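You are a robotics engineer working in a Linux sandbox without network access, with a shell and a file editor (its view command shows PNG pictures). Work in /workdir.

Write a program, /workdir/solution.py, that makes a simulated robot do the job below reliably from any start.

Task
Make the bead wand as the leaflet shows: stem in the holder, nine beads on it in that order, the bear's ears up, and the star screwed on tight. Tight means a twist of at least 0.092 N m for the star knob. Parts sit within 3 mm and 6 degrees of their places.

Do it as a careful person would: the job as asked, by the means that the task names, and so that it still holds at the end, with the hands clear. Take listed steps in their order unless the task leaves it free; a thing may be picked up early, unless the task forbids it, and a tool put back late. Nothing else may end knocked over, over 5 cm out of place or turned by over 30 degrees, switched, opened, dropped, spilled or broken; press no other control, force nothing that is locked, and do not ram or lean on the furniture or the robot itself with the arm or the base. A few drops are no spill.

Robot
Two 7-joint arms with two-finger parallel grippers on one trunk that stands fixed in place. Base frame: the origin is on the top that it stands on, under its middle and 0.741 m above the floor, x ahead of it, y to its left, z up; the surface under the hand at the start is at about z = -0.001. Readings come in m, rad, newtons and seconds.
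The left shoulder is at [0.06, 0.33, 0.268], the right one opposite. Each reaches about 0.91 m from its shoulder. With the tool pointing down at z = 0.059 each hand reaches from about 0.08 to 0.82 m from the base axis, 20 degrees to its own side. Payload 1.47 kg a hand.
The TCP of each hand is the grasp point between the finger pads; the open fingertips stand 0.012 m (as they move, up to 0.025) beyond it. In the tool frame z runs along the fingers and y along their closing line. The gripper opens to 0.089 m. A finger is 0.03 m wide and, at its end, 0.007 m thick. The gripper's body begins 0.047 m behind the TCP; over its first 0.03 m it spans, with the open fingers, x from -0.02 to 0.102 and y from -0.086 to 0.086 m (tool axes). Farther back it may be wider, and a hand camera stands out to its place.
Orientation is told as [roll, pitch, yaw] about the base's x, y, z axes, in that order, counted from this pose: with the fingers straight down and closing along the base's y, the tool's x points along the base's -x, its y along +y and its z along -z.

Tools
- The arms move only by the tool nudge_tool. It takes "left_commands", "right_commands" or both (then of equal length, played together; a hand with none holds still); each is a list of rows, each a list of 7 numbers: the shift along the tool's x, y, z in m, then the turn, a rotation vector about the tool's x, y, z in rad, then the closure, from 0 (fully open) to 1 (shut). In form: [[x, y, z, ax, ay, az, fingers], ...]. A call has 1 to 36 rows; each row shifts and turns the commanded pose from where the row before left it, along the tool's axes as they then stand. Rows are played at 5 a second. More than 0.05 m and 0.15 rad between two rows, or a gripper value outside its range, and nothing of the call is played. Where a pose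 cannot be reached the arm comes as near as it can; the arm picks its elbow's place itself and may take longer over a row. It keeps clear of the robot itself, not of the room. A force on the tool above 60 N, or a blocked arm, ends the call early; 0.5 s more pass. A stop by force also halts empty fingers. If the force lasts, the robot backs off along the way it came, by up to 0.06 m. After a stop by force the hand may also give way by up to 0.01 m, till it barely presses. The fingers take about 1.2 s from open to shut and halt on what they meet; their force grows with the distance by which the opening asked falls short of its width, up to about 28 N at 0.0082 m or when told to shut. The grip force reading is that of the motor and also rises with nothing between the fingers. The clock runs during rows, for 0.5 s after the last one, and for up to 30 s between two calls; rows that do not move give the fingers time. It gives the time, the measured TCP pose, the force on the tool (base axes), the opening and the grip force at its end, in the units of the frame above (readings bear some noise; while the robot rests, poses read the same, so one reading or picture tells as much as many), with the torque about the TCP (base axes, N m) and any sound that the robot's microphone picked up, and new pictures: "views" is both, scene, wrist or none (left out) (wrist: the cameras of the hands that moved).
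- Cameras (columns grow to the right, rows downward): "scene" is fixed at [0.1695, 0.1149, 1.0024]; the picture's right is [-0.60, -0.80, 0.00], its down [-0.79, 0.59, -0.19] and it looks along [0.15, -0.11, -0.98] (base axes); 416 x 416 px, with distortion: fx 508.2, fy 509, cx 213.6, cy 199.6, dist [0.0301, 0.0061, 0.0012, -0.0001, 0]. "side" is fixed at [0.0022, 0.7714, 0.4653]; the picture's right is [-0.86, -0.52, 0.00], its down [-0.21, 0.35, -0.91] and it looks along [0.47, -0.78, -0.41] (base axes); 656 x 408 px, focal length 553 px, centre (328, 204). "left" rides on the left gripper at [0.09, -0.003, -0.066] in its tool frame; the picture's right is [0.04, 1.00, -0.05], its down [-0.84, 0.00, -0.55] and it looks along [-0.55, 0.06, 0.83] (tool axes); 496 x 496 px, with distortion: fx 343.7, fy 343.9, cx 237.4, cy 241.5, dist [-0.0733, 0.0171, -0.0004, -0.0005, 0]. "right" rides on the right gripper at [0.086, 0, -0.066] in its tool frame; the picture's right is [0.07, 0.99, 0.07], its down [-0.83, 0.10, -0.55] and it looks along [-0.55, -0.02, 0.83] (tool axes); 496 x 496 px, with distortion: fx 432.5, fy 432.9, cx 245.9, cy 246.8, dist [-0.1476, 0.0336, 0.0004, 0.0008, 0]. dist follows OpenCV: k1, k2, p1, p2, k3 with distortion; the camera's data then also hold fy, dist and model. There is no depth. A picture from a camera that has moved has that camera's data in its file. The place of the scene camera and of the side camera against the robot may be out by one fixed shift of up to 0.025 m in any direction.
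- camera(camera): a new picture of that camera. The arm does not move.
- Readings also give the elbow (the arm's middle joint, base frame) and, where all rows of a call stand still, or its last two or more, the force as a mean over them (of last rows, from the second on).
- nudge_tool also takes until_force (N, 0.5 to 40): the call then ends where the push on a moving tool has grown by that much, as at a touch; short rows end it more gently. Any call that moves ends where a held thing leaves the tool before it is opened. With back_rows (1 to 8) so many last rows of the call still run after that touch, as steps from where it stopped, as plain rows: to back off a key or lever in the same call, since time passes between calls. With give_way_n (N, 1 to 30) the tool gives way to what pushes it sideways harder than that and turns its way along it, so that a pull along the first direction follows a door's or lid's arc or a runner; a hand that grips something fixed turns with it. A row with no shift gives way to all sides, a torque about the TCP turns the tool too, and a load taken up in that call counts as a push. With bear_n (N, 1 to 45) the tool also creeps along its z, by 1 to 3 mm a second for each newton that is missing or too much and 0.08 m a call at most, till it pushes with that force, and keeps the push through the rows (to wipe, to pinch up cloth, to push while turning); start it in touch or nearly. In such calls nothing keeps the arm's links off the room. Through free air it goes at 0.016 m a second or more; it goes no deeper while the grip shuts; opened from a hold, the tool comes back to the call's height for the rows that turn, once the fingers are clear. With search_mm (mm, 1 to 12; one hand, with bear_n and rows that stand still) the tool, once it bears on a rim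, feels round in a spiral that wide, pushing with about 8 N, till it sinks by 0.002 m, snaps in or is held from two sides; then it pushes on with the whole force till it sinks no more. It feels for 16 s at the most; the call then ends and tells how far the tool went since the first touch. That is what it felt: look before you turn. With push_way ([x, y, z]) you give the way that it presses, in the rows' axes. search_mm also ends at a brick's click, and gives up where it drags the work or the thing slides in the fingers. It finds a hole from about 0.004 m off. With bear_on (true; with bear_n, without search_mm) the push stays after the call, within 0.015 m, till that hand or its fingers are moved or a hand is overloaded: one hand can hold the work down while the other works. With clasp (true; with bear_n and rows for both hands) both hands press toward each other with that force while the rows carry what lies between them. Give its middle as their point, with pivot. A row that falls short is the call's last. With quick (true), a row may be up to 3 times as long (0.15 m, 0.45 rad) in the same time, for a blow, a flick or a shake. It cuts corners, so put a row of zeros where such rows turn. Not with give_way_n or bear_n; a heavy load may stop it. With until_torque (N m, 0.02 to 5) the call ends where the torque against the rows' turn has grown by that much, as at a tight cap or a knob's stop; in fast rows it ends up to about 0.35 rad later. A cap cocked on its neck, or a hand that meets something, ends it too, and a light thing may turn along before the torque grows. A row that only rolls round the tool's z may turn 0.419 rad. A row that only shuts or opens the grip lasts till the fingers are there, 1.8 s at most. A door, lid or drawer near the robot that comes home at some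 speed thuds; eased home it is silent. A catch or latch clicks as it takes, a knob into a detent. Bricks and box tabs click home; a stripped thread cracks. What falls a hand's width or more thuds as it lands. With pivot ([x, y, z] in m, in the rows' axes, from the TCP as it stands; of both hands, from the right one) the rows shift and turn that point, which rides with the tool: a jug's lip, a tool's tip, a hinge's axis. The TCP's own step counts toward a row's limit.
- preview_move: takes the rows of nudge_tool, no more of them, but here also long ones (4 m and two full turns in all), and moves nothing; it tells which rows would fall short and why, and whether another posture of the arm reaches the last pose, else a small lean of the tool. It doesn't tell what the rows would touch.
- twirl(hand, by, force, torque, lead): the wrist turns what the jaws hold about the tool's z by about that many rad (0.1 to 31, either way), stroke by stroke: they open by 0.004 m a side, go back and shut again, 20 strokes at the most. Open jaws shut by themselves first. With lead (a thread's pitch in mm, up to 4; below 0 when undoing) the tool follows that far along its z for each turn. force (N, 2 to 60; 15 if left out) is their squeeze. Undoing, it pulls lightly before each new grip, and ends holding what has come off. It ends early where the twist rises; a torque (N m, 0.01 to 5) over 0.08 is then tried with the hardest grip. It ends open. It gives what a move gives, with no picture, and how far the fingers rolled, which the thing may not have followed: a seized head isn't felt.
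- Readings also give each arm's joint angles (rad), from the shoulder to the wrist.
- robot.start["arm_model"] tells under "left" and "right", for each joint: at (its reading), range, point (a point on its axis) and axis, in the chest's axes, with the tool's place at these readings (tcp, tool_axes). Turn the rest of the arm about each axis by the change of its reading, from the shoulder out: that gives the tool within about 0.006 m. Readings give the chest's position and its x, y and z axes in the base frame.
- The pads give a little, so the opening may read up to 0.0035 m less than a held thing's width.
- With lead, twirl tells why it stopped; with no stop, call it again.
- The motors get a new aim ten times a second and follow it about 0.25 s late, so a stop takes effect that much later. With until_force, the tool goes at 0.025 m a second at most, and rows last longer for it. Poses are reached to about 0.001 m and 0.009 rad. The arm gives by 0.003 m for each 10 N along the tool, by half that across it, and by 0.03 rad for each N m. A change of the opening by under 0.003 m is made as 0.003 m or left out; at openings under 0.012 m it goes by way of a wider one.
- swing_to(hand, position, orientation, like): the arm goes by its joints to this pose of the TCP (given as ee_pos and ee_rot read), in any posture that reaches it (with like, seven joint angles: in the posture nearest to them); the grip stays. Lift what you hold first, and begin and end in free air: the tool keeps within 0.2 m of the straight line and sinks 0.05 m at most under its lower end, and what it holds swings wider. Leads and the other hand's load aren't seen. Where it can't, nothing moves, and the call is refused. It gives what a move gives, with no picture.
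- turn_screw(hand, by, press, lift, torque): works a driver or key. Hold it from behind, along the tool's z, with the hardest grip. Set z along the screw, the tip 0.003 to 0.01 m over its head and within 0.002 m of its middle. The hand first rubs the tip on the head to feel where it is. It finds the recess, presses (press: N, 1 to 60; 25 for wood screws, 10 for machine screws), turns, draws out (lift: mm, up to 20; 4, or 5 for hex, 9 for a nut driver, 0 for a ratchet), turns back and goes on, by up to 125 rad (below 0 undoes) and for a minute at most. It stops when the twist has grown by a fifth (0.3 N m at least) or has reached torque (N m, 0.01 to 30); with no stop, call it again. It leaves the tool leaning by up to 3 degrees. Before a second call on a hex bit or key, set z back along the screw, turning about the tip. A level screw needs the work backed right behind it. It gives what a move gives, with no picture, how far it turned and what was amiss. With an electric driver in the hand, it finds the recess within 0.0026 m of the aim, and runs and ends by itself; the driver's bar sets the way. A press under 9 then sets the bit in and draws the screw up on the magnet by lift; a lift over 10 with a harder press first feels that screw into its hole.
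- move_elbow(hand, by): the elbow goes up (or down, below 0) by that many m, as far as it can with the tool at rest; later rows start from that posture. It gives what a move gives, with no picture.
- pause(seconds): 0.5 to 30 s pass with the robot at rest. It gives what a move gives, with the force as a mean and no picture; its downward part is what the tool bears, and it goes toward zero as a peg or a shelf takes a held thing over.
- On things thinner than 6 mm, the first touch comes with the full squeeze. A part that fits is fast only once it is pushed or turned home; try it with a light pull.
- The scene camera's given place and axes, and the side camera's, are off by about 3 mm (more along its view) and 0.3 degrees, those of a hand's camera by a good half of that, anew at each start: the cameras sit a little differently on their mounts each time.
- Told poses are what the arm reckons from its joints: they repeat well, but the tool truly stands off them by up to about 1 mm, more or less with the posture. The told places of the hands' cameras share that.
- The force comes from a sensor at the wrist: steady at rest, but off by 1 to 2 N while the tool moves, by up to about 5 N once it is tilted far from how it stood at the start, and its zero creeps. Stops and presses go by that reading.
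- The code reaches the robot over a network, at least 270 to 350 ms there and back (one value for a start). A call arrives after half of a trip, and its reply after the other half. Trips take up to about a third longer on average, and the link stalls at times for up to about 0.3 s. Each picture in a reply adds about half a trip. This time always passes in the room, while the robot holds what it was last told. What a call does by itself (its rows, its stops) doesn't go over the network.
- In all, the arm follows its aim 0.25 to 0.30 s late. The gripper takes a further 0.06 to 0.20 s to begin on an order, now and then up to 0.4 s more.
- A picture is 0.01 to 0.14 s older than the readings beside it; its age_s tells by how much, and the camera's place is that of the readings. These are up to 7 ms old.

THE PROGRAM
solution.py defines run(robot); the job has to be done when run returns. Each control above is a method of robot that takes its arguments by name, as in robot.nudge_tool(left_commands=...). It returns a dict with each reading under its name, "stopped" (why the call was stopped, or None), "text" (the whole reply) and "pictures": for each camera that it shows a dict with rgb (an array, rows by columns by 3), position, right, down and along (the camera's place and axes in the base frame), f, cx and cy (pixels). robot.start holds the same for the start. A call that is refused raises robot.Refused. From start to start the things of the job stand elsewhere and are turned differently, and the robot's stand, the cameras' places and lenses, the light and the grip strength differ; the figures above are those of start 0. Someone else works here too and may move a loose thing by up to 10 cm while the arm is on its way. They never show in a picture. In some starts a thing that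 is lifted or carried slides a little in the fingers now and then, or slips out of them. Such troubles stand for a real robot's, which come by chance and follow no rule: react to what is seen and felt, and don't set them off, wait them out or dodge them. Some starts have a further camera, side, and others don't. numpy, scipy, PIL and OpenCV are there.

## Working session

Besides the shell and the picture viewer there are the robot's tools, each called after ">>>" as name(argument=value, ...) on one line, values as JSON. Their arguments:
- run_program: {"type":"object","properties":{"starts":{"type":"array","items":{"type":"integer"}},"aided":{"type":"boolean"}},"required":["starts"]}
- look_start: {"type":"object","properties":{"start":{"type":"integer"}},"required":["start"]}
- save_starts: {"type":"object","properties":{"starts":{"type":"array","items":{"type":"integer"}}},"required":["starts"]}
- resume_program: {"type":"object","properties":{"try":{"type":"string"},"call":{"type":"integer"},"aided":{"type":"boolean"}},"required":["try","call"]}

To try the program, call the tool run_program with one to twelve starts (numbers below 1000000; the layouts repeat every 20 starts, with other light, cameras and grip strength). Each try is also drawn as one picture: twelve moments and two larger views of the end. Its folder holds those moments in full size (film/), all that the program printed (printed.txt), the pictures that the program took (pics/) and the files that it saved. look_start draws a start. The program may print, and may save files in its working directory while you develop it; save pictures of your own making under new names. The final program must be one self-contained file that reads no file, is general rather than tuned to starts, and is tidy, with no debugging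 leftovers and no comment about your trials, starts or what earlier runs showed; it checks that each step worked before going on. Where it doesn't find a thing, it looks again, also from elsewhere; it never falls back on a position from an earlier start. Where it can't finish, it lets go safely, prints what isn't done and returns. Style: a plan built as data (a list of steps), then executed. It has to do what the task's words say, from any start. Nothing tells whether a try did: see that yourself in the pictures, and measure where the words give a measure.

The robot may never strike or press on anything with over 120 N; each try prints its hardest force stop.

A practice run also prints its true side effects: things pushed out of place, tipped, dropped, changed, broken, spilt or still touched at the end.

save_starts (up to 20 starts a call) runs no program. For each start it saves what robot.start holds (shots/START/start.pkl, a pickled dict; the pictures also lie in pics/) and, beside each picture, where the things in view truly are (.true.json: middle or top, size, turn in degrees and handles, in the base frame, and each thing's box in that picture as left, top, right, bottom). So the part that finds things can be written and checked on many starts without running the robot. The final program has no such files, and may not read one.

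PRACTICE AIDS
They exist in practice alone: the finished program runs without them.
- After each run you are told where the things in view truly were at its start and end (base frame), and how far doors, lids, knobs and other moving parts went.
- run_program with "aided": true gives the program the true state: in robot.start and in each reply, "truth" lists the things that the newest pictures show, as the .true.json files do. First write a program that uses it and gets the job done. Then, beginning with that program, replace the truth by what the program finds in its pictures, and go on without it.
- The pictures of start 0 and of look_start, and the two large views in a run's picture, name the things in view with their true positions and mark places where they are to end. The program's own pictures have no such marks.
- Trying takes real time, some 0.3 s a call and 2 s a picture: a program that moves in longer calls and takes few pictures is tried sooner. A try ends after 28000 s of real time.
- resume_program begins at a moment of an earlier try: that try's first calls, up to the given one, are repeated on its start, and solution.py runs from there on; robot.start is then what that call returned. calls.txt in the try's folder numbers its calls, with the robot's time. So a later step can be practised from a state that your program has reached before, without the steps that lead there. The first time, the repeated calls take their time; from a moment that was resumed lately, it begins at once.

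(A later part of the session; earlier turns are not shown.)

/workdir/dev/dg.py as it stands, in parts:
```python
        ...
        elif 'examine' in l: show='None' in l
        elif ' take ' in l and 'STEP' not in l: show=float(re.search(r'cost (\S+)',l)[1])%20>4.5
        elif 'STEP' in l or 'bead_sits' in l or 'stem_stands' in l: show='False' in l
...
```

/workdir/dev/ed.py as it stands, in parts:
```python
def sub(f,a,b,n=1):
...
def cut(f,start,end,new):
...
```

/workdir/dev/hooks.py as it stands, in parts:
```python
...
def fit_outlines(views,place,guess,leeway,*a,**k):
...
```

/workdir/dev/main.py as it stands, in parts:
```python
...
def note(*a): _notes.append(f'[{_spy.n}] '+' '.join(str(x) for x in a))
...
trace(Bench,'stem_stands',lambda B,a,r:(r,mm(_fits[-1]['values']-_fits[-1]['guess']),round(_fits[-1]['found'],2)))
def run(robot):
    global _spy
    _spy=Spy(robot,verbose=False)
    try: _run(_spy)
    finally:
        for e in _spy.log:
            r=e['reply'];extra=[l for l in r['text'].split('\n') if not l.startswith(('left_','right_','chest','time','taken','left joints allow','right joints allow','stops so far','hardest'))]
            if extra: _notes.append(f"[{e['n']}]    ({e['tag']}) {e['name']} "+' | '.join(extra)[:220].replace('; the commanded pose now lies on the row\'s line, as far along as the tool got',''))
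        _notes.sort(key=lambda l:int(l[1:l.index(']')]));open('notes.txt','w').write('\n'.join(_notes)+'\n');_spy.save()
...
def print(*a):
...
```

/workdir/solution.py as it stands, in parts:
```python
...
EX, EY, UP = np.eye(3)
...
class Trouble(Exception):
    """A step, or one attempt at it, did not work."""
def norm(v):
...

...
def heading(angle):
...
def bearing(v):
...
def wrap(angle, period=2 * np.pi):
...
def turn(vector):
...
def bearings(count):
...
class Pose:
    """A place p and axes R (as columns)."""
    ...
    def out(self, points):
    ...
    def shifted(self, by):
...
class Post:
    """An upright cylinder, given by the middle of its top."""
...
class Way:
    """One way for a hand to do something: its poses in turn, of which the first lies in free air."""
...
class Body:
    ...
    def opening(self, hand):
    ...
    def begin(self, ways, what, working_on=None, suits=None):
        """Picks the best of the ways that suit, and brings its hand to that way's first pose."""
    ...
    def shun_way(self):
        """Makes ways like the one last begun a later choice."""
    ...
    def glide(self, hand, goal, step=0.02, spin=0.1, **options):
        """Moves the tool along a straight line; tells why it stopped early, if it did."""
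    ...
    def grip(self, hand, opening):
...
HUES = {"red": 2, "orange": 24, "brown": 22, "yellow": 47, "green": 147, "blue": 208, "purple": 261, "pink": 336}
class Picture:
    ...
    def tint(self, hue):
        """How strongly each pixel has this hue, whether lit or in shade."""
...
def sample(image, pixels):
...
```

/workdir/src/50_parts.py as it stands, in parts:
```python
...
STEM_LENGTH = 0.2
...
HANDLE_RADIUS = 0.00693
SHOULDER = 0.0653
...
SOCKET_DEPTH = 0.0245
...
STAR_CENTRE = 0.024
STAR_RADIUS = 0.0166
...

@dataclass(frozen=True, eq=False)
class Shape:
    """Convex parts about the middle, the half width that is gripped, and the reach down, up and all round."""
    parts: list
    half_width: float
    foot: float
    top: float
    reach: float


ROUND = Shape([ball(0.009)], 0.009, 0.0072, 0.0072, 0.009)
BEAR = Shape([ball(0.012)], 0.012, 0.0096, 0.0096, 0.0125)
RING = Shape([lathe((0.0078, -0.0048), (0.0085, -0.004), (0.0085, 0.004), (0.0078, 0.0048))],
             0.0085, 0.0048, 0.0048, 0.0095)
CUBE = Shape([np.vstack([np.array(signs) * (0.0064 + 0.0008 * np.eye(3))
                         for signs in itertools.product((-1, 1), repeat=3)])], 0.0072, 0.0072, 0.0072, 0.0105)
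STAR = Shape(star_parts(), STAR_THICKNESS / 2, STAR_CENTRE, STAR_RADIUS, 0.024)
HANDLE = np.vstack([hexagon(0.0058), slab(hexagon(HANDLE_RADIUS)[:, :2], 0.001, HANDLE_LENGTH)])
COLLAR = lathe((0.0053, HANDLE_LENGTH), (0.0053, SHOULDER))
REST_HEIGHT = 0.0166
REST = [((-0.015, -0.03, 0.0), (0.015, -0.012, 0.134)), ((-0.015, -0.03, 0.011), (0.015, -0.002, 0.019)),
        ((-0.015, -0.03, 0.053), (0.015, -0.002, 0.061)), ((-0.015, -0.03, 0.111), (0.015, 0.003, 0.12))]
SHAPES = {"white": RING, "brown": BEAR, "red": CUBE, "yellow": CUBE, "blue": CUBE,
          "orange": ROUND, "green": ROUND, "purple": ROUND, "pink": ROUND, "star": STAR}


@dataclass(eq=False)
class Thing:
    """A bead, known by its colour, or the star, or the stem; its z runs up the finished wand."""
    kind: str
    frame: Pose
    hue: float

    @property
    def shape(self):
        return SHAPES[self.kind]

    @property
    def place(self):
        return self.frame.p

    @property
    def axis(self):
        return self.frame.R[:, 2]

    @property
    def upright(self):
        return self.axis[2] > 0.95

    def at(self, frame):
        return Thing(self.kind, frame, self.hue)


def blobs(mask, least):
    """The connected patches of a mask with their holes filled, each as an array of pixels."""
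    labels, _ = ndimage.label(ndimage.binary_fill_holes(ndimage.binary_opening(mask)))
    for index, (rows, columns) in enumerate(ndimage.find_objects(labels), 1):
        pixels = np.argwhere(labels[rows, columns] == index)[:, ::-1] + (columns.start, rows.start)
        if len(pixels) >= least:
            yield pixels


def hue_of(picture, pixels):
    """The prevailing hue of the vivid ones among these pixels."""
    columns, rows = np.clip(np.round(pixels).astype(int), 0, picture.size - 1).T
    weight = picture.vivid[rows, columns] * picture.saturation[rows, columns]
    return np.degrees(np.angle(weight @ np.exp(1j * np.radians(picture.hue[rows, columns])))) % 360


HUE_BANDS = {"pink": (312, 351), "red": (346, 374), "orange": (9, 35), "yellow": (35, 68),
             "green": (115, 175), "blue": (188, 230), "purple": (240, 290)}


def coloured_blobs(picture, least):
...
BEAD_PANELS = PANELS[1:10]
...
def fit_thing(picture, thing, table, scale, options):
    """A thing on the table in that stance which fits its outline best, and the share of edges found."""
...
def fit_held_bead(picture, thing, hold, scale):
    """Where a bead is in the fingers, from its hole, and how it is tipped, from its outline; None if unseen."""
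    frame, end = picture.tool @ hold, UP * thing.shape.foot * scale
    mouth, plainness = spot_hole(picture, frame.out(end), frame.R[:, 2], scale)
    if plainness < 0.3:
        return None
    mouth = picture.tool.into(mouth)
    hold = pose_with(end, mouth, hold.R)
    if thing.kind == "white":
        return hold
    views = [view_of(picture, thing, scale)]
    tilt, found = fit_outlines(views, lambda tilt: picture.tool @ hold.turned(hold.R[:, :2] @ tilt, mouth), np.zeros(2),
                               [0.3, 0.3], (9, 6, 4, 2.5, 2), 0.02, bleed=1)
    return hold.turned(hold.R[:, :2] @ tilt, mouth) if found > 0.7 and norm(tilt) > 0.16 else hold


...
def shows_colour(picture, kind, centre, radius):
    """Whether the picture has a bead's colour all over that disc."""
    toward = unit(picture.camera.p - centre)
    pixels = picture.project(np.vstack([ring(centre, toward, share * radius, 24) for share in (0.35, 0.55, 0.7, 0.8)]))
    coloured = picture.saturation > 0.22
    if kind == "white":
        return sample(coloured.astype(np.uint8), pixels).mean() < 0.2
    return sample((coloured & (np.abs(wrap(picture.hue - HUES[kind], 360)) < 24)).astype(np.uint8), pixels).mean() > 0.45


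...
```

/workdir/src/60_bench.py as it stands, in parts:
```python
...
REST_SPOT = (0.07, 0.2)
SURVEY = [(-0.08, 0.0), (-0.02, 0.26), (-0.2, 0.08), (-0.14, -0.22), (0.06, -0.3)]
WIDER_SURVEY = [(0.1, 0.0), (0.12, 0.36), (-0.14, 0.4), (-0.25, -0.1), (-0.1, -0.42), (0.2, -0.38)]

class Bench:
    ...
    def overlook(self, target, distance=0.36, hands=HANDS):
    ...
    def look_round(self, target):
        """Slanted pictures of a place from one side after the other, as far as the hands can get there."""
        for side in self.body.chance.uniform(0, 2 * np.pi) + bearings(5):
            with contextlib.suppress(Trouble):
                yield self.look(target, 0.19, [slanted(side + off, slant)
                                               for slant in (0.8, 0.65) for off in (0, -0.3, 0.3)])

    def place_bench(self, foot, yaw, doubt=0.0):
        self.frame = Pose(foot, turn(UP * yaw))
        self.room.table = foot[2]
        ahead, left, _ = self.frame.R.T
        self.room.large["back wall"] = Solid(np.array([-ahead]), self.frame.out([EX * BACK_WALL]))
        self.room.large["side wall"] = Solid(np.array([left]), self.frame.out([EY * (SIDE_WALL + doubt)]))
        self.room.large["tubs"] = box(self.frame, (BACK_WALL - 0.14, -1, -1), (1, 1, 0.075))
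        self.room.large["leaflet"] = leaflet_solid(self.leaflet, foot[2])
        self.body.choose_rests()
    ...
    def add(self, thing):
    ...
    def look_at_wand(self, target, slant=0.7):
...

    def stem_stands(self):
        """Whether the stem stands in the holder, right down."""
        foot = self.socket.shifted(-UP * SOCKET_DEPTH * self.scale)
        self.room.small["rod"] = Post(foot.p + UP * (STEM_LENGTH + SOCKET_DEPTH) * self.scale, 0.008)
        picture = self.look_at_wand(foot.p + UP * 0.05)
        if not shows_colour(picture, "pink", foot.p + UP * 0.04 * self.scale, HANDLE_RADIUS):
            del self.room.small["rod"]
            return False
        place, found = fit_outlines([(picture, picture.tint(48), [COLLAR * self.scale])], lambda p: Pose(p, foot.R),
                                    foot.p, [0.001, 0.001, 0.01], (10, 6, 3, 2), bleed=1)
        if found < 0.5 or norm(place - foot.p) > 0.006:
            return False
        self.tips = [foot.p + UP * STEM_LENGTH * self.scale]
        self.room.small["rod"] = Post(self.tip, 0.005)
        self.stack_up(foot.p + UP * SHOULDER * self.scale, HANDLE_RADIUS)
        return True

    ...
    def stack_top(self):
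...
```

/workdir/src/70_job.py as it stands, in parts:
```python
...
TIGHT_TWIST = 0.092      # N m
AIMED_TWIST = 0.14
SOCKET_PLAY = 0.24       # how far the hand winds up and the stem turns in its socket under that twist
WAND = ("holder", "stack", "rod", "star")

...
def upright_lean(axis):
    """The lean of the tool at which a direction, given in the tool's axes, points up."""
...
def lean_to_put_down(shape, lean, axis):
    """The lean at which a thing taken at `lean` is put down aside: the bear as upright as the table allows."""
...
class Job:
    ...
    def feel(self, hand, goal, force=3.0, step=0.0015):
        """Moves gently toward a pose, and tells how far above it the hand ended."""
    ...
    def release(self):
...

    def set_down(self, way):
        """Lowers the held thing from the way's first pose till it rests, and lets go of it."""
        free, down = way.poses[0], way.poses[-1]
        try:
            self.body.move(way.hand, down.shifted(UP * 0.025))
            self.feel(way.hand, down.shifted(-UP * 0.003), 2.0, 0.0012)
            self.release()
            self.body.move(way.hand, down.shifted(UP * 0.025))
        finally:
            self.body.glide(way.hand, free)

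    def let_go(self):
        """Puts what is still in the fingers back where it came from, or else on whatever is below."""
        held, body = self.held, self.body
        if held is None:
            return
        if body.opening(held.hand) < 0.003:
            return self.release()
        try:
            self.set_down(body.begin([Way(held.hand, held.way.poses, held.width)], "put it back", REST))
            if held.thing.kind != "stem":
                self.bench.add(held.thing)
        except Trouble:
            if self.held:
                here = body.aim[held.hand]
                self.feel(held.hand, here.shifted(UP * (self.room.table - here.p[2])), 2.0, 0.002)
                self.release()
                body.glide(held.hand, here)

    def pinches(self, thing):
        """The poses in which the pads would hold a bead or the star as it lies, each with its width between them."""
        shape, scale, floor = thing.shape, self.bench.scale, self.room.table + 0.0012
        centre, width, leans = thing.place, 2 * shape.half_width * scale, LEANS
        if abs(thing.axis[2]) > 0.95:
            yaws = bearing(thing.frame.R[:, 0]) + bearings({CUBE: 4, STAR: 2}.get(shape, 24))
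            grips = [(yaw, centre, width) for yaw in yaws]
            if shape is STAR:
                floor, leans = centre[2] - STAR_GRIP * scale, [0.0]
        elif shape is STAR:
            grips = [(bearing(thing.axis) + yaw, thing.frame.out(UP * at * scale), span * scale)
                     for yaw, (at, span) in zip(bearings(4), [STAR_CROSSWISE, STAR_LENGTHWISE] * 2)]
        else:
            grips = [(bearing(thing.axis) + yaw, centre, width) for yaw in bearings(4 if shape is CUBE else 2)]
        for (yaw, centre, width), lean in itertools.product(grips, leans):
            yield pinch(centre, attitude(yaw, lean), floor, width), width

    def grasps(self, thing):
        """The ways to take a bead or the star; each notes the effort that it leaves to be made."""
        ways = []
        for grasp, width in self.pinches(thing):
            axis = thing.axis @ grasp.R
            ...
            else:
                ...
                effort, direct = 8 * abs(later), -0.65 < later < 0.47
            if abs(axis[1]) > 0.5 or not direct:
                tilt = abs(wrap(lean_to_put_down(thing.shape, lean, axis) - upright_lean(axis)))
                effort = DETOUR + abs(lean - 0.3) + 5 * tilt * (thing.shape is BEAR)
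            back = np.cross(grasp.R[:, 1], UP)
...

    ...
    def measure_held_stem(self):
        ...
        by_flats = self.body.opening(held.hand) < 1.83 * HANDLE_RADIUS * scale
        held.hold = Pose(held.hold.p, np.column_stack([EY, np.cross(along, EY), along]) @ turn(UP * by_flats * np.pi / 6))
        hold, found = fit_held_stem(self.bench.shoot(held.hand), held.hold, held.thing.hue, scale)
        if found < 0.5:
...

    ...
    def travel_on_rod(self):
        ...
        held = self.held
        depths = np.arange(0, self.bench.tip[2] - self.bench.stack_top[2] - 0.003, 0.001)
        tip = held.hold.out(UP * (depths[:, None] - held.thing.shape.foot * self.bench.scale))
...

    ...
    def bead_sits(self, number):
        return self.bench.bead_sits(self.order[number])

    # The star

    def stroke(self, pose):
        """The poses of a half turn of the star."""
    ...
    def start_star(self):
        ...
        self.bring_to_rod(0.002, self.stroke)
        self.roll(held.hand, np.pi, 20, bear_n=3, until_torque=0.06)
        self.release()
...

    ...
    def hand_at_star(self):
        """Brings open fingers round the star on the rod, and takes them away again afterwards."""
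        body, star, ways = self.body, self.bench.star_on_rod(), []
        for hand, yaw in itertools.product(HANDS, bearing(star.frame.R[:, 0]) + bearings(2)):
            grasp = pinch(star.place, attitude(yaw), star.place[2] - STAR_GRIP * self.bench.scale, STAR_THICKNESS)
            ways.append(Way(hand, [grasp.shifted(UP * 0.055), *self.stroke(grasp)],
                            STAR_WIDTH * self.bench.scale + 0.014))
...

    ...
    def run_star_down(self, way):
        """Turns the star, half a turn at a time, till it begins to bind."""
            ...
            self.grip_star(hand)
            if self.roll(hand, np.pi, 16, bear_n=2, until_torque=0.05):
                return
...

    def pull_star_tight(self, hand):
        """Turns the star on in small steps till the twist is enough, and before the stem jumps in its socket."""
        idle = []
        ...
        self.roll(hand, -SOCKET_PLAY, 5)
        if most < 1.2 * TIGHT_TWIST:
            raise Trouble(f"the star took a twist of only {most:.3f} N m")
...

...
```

```bash
cd /workdir/dev; cat > /tmp/e1.py <<'EOF'
from ed import *
sub('60_bench.py','''SURVEY = [(-0.08, 0.0), (-0.02, 0.26), (-0.2, 0.08), (-0.14, -0.22), (0.06, -0.3)]
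WIDER_SURVEY = [(0.1, 0.0), ''','''SURVEY = [(0.04, 0.0), (-0.1, 0.0), (-0.02, 0.26), (-0.2, 0.08), (-0.14, -0.22), (0.06, -0.3)]
WIDER_SURVEY = [(0.08, 0.12), (0.08, -0.12), ''')
sub('50_parts.py','''    if thing.kind == "white":
        return hold
    views''','''    if thing.shape not in (ROUND, BEAR):
        return hold
    views''')
sub('70_job.py','''            grips = [(bearing(thing.axis) + yaw, centre, width) for yaw in bearings(4 if shape is CUBE else 2)]
''','''            points = thing.frame.out(np.vstack(shape.parts) * scale)
            grips = [(yaw, centre, np.ptp(points @ heading(yaw + np.pi / 2)))
                     for yaw in bearing(thing.axis) + bearings(12 if shape in (ROUND, BEAR) else 4)]
''')
sub('70_job.py','''            if abs(axis[1]) > 0.5 or not direct:
                tilt = abs(wrap(lean_to_put_down(thing.shape, lean, axis) - upright_lean(axis)))
''','''            if abs(axis[1]) > 0.15 or not direct:
                tilt = abs(wrap(lean_to_put_down(thing.shape, lean, axis) - upright_lean(axis))) + 2 * abs(axis[1])
''')
sub('70_job.py','''        if body.opening(held.hand) < 0.003:
            return self.release()
        try:
            self.set_down(body.begin([Way(held.hand, held.way.poses, held.width)], "put it back", REST))
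            if held.thing.kind != "stem":
                self.bench.add(held.thing)
        except Trouble:
            if self.held:
                here = body.aim[held.hand]
                self.feel(held.hand, here.shifted(UP * (self.room.table - here.p[2])), 2.0, 0.002)
                self.release()
                body.glide(held.hand, here)
''','''        with contextlib.suppress(Trouble):
            way = body.begin([Way(held.hand, held.way.poses, held.width)], "put it back", REST)
            if self.still_holds():
                self.set_down(way)
                if held.thing.kind != "stem":
                    self.bench.add(held.thing)
        if self.still_holds():
            here = body.aim[held.hand]
            self.feel(held.hand, here.shifted(UP * (self.room.table - here.p[2])), 2.0, 0.002)
            self.release()
            body.glide(held.hand, here)
''')
sub('70_job.py','''        if held is None:
            return
        with contextlib''','''        if not self.still_holds():
            return
        with contextlib''')
sub('70_job.py','''    def set_down(self, way):''','''    def still_holds(self):
        """Whether a part is in the fingers; fingers that have lost theirs are opened."""
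        if self.held:
            self.body.grip(self.held.hand, 0)
            if self.body.opening(self.held.hand) < 0.003:
                self.release()
        return self.held is not None

    def set_down(self, way):''')
# checks
cut('60_bench.py','    def stem_stands(self):',None,'''    @property
    def stem_foot(self):
        return self.socket.shifted(-UP * SOCKET_DEPTH * self.scale)

    def stem_stands(self):
        """Whether the stem stands in the holder, right down."""
        foot = self.stem_foot
        self.room.small["rod"] = Post(foot.p + UP * (STEM_LENGTH + SOCKET_DEPTH) * self.scale, 0.008)
        picture = self.look_at_wand(foot.p + UP * 0.05)
        if not shows_colour(picture, "pink", foot.p + UP * 0.04 * self.scale, HANDLE_RADIUS):
            del self.room.small["rod"]
            return False
        place, found = fit_outlines([(picture, picture.tint(48), [COLLAR * self.scale])], lambda p: Pose(p, foot.R),
                                    foot.p, [0.001, 0.001, 0.01], (10, 6, 3, 2), bleed=1)
        return found > 0.5 and norm(place - foot.p) < 0.006

    def note_stem(self):
        self.tips = [self.stem_foot.p + UP * STEM_LENGTH * self.scale]
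        self.room.small["rod"] = Post(self.tip, 0.005)
        self.room.small["stack"] = Post(self.stem_foot.p + UP * SHOULDER * self.scale, HANDLE_RADIUS * self.scale)

    @property
    def stack(self):
        return self.room.small["stack"]

    def bead_sits(self, kind):
        """Whether a bead of this kind now lies on top of the stack."""
        middle = self.stack.top + UP * SHAPES[kind].foot * self.scale
        return shows_colour(self.look_at_wand(middle, 0.5), kind, middle, SHAPES[kind].half_width * self.scale)

    def note_bead(self, kind):
        self.room.small["stack"] = Post(self.stack.top + UP * 2 * SHAPES[kind].foot * self.scale,
                                        max(self.stack.radius, SHAPES[kind].reach * self.scale))

    def star_on_rod(self):
        """The star as it sits on the rod; None if it isn't there."""
        middle = self.tip + UP * (STAR_CENTRE - 0.005) * self.scale
        self.room.small["star"] = Post(middle + UP * STAR_RADIUS * self.scale, STAR_RADIUS * self.scale)
        star, found = fit_thing(self.overlook(middle, 0.19), Thing("star", Pose(middle, np.eye(3)), HUES["yellow"]),
                                middle[2], self.scale, [(turn(UP * angle), 0.0) for angle in bearings(12)[:6]])
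        if found < 0.5 or norm(star.place - middle) > 0.005:
            del self.room.small["star"]
            return None
        return star

''')
sub('70_job.py','self.bench.stack_top[2]','self.bench.stack.top[2]')
sub('70_job.py','''        return self.bench.bead_sits(self.order[number])
''','''        return self.bench.bead_sits(self.order[number])

    def note_bead(self, number):
        self.bench.note_bead(self.order[number])
''')
sub('70_job.py','''        body, star, ways = self.body, self.bench.star_on_rod(), []
''','''        body, star, ways = self.body, self.bench.star_on_rod(), []
        if star is None:
            raise Trouble("the star isn't to be seen on the rod")
''')
sub('70_job.py','bear_n=2, until_torque=0.05','bear_n=2, until_torque=BINDING_TWIST')
sub('70_job.py','bear_n=3, until_torque=0.06','bear_n=3, until_torque=BINDING_TWIST')
sub('70_job.py','''AIMED_TWIST = 0.14
''','''AIMED_TWIST = 0.14
BINDING_TWIST = 0.065
''')
cut('70_job.py','''        if most < 1.2 * TIGHT_TWIST:''',None,'''        return most

    def tighten_star(self):
        for _ in range(5):
            with self.hand_at_star() as way:
                self.run_star_down(way)
            with self.hand_at_star() as way:
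                twist = self.pull_star_tight(way.hand)
            if twist > 1.2 * TIGHT_TWIST:
                return print(f"The star is tightened with {twist:.3f} N m.")
        raise Trouble(f"the star takes a twist of only {twist:.3f} N m")

''')
sub('70_job.py','''"""Turns the star on in small steps till the twist is enough, and before the stem jumps in its socket."""''','''"""Turns the star on in small steps, stopping before the stem jumps in its socket; gives the twist reached."""''')
cut('80_plan.py','@dataclass','def run(','''@dataclass
class Step:
    """Something to do, a look that tells whether it is done, and what is to be noted then.

    An action with no such look checks its own result.
    """
    name: str
    action: object
    check: object = None
    note: object = None
    arguments: tuple = ()
    attempts: int = 7
    needed: bool = True


def make_plan(job):
    bench = job.bench
    return [Step("read the leaflet", job.read_leaflet, attempts=2),
            Step("find the holder", bench.find_holder, attempts=3),
            Step("look over the bench", bench.survey),
            Step("make room round the holder", job.make_room, attempts=3, needed=False),
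            Step("put the stem in the holder", job.seat_stem, bench.stem_stands, bench.note_stem),
            *(Step(f"thread bead {number + 1}", job.thread_bead, job.bead_sits, job.note_bead, (number,))
              for number in range(len(BEAD_PANELS))),
            Step("start the star on its thread", job.start_star, bench.star_on_rod),
            Step("screw the star tight", job.tighten_star, attempts=4),
            Step("take the hands away", job.clear_hands)]


def attempt(name, action, *arguments):
    """Runs an action, and tells whether it went through."""
    try:
        action(*arguments)
    except Trouble as trouble:
        print(f"{name}: {trouble}")
        return False
    return True


def is_done(job, step, went_through):
    """Looks at the result of a step till two agree, of the looks and of what was felt in doing it."""
    votes = [went_through]
    for _ in range(5 if step.check else 0):
        with contextlib.suppress(Trouble):
            votes.append(bool(step.check(*step.arguments)))
        if votes.count(votes[-1]) > 1:
            break
        job.body.shun_way()
    return votes[-1]


def carry_out(job, step):
    for _ in range(step.attempts):
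        went_through = attempt(step.name, step.action, *step.arguments)
        if not went_through:
            job.body.shun_way()
            attempt("letting go", job.let_go)
        if is_done(job, step, went_through):
            if step.note:
                step.note(*step.arguments)
            return True
    return False


''')
EOF
python /tmp/e1.py 2>&1 || PYTHONPATH=. python /tmp/e1.py; cd ..; cat src/*.py dev/hooks.py dev/main.py > solution.py; python -c "import ast;ast.parse(open('solution.py').read())"; python -m pyflakes solution.py 2>&1 | head; awk 'length>120 {print FILENAME": "FNR}' src/*.py
```

```text
Traceback (most recent call last):
  File "/tmp/e1.py", line 1, in <module>
    from ed import *
ModuleNotFoundError: No module named 'ed'
python3.13: No module named pyflakes
src/50_parts.py: 451
src/70_job.py: 289
```

```bash
cd /workdir/dev; cat > /tmp/e2.py <<'EOF'
from ed import *
sub('50_parts.py','''    return sample((coloured & (np.abs(wrap(picture.hue - HUES[kind], 360)) < 24)).astype(np.uint8), pixels).mean() > 0.45
''','''    coloured &= np.abs(wrap(picture.hue - HUES[kind], 360)) < 24
    return sample(coloured.astype(np.uint8), pixels).mean() > 0.45
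''')
sub('70_job.py','''        held.hold = Pose(held.hold.p, np.column_stack([EY, np.cross(along, EY), along]) @ turn(UP * by_flats * np.pi / 6))
''','''        axes = np.column_stack([EY, np.cross(along, EY), along])
        held.hold = Pose(held.hold.p, axes @ turn(UP * by_flats * np.pi / 6))
''')
EOF
PYTHONPATH=. python /tmp/e2.py; sed -i "s/elif ' take ' in l and 'STEP' not in l:/elif ' take ' in l and ' cost ' in l:/" dg.py; cd ..; cat src/*.py dev/hooks.py dev/main.py > solution.py
```

```text
(no output)
```

>>> run_program(starts=[18,38], aided=true)

```text
start 18: the program ran to its end; ended at 911 s after 448 calls; force stops 0; side effects: none; picture: runs/020_start18/film.png
truly, at the start (base frame, m): wand stem middle [0.371, 0.039, 0.01], turned -9.0 degrees; white ring bead middle [0.28, -0.229, -0.003], turned 161.0 degrees; purple round bead middle [0.146, -0.102, -0.001], turned 75.0 degrees; yellow cube bead middle [0.161, -0.388, -0.001], turned -34.0 degrees; pink round bead middle [0.171, -0.189, -0.001], turned -125.0 degrees; bear head bead middle [0.085, -0.159, 0.002], turned 7.0 degrees; green round bead middle [0.312, 0.03, -0.001], turned 24.0 degrees; blue cube bead middle [0.209, 0.237, -0.001], turned -51.0 degrees; pink round bead middle [0.374, 0.222, -0.001], turned 79.0 degrees; white ring bead middle [0.316, -0.147, -0.003], turned -167.0 degrees; star knob middle [0.315, -0.094, -0.002], turned -152.0 degrees; wand leaflet middle [0.512, -0.096, 0.13], turned -98.0 degrees; red cube bead middle [0.287, 0.077, -0.001], turned -75.0 degrees; yellow lidded tub middle [0.483, -0.611, 0.022], turned -75.0 degrees; white lidded tub middle [0.639, 0.233, 0.022], turned -100.0 degrees; orange round bead middle [0.142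, -0.307, -0.001], turned -149.0 degrees
truly, at the end (base frame, m): wand stem middle [0.257, -0.111, 0.115], turned -103.0 degrees; white ring bead middle [0.257, -0.111, 0.215], turned 179.0 degrees; purple round bead middle [0.257, -0.112, 0.094], turned 105.0 degrees; yellow cube bead middle [0.258, -0.112, 0.111], turned -48.0 degrees; pink round bead middle [0.257, -0.112, 0.128], turned -104.0 degrees; bear head bead middle [0.258, -0.111, 0.148], turned 7.0 degrees; green round bead middle [0.258, -0.111, 0.167], turned -46.0 degrees; blue cube bead middle [0.257, -0.111, 0.184], turned -26.0 degrees; pink round bead middle [0.257, -0.111, 0.201], turned -168.0 degrees; white ring bead middle [0.257, -0.112, 0.08], turned -148.0 degrees; star knob middle [0.257, -0.111, 0.244], turned 105.0 degrees; orange round bead middle [0.142, -0.307, -0.001], turned -149.0 degrees
The star is tightened with 0.142 N m.
The bead wand is finished.

start 38: the program ran to its end; ended at 939 s after 452 calls; force stops 0; side effects: none; picture: runs/020_start38/film.png
truly, at the start (base frame, m): wand stem middle [0.371, 0.039, 0.01], turned -9.0 degrees; white ring bead middle [0.28, -0.229, -0.003], turned 161.0 degrees; purple round bead middle [0.146, -0.102, -0.001], turned 75.0 degrees; yellow cube bead middle [0.161, -0.388, -0.001], turned -34.0 degrees; pink round bead middle [0.171, -0.189, -0.001], turned -125.0 degrees; bear head bead middle [0.085, -0.159, 0.002], turned 7.0 degrees; green round bead middle [0.312, 0.03, -0.001], turned 24.0 degrees; blue cube bead middle [0.209, 0.237, -0.001], turned -51.0 degrees; pink round bead middle [0.374, 0.222, -0.001], turned 79.0 degrees; white ring bead middle [0.316, -0.147, -0.003],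 turned -167.0 degrees; star knob middle [0.315, -0.094, -0.002], turned -152.0 degrees; wand leaflet middle [0.512, -0.096, 0.13], turned -98.0 degrees; red cube bead middle [0.287, 0.077, -0.001], turned -75.0 degrees; white lidded tub middle [0.639, 0.233, 0.022], turned -100.0 degrees; pink lidded tub middle [0.659, 0.329, 0.022], turned -114.0 degrees; orange round bead middle [0.142, -0.307, -0.001], turned -149.0 degrees
truly, at the end (base frame, m): wand stem middle [0.258, -0.111, 0.115], turned -96.0 degrees; white ring bead middle [0.258, -0.112, 0.215], turned -177.0 degrees; purple round bead middle [0.258, -0.112, 0.095], turned 75.0 degrees; yellow cube bead middle [0.258, -0.112, 0.111], turned -46.0 degrees; pink round bead middle [0.258, -0.111, 0.128], turned -98.0 degrees; bear head bead middle [0.258, -0.111, 0.148], turned 15.0 degrees; green round bead middle [0.258, -0.112, 0.167], turned -44.0 degrees; blue cube bead middle [0.258, -0.112, 0.184], turned -20.0 degrees; pink round bead middle [0.258, -0.112, 0.201], turned -170.0 degrees; white ring bead middle [0.257, -0.112, 0.08], turned -144.0 degrees; star knob middle [0.258, -0.111, 0.244], turned 91.0 degrees; orange round bead middle [0.142, -0.307, -0.001], turned -149.0 degrees
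The star is tightened with 0.147 N m.
The bead wand is finished.
```

```bash
cd /workdir/dev; python dg.py '020*'; tail -15 ../runs/020_start38/notes.txt | cut -c1-330
```

```text
== 020_start18
  [354]    (bring_to_rod) nudge_tool stopped in row 12 (right hand): force
== 020_start38
  [63]    (insert_stem) nudge_tool stopped in row 13 (left hand): force
  [90] measure_held white hold [-12.0, 0.3, 22.4] lean 45.8 found 1.00 open 0.02 err [0.0, 0.6, 2.6] tilt 0 true 0
  [173] measure_held pink hold [-11.5, 0.0, 18.8] lean 45.7 found 1.00 open 0.0196 err [0.2, -0.1, 2.2] tilt 0 true 0
  [202] measure_held brown hold [-8.5, 0.0, 17.5] lean 46.0 found 0.88 open 0.0276 err [-0.7, 0.1, 2.5] tilt 0 true 0
  [208] measure_held brown hold [-8.5, 0.0, 17.5] lean 46.0 found 0.93 open 0.0276 err [0.0, 0.4, 2.2] tilt 0 true 0
  [315] measure_held white hold [-12.4, 0.2, 22.1] lean 45.6 found 1.00 open 0.02 err [-0.8, 0.3, 2.3] tilt 0 true 0
  [361]    (bring_to_rod) nudge_tool stopped in row 12 (left hand): force
[343] examine ('star', ([259.1, 258.3, 17.2], [0.0, 0.0, 1.0]))
[353] take star left cost 3.6 at [259.7, 257.3, 17.2] axis [0. 0. 1.] hold [-0.3, -0.0, 15.3] w 0.0116 table -0.0105
[354] measure_held star hold [-0.7, 0.0, 15.2] lean -0.2 found 1.00 open 0.0116 err [0.0, 0.4, -3.4] tilt 0 true 0
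[359] measure_held star hold [-0.7, -0.1, 15.1] lean -0.2 found 1.00 open 0.0116 err [-0.9, 0.1, -2.7] tilt 0 true 0
[359] measure_tip [0.7, -0.1, -0.3] n 10 last [-0.3, 0.1, -0.2]
[361] bring_to_rod [0.2, -0.3, -7.2]
[361]    (bring_to_rod) nudge_tool stopped in row 12 (left hand): the force on the tool changed by as much as was asked
[367] star_on_rod ([-0.3, -0.7, 22.0], -22, [([0.257, -0.111, 0.115], -105.0, 0), ([0.257, -0.111, 0.248], 158.0, 0)])
[367] STEP start the star on its thread True 753.9
[369] star_on_rod ([-0.4, -0.7, 22.0], -22, [([0.257, -0.111, 0.115], -105.0, 0), ([0.257, -0.111, 0.248], 158.0, 0)])
[424]    (screw the star tight) nudge_tool stopped in row 6 (left hand): the torque grew by the amount asked; the commanded pose is now the measured one
[429] star_on_rod ([1.2, 0.5, 22.0], 105, [([0.257, -0.111, 0.115], -102.0, 0), ([0.257, -0.111, 0.244], 105.0, 0)])
[449] pull_star_tight (np.float64(0.14666666666666664), [-0.02, -0.02, -0.02, -0.02, -0.02, -0.02, -0.02, -0.01, -0.01, -0.01, -0.01, -0.01, -0.02, -0.02, -0.02, -0.02, -0.02, -0.02, -0.02, -0.02, 0.02, 0.1, 0.07, 0.08, 0.09, 0.12, 0.12, 0.12, 0.14, -0.02])
[451] STEP screw the star tight True 933.5
[452] STEP take the hands away True 938.6
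```

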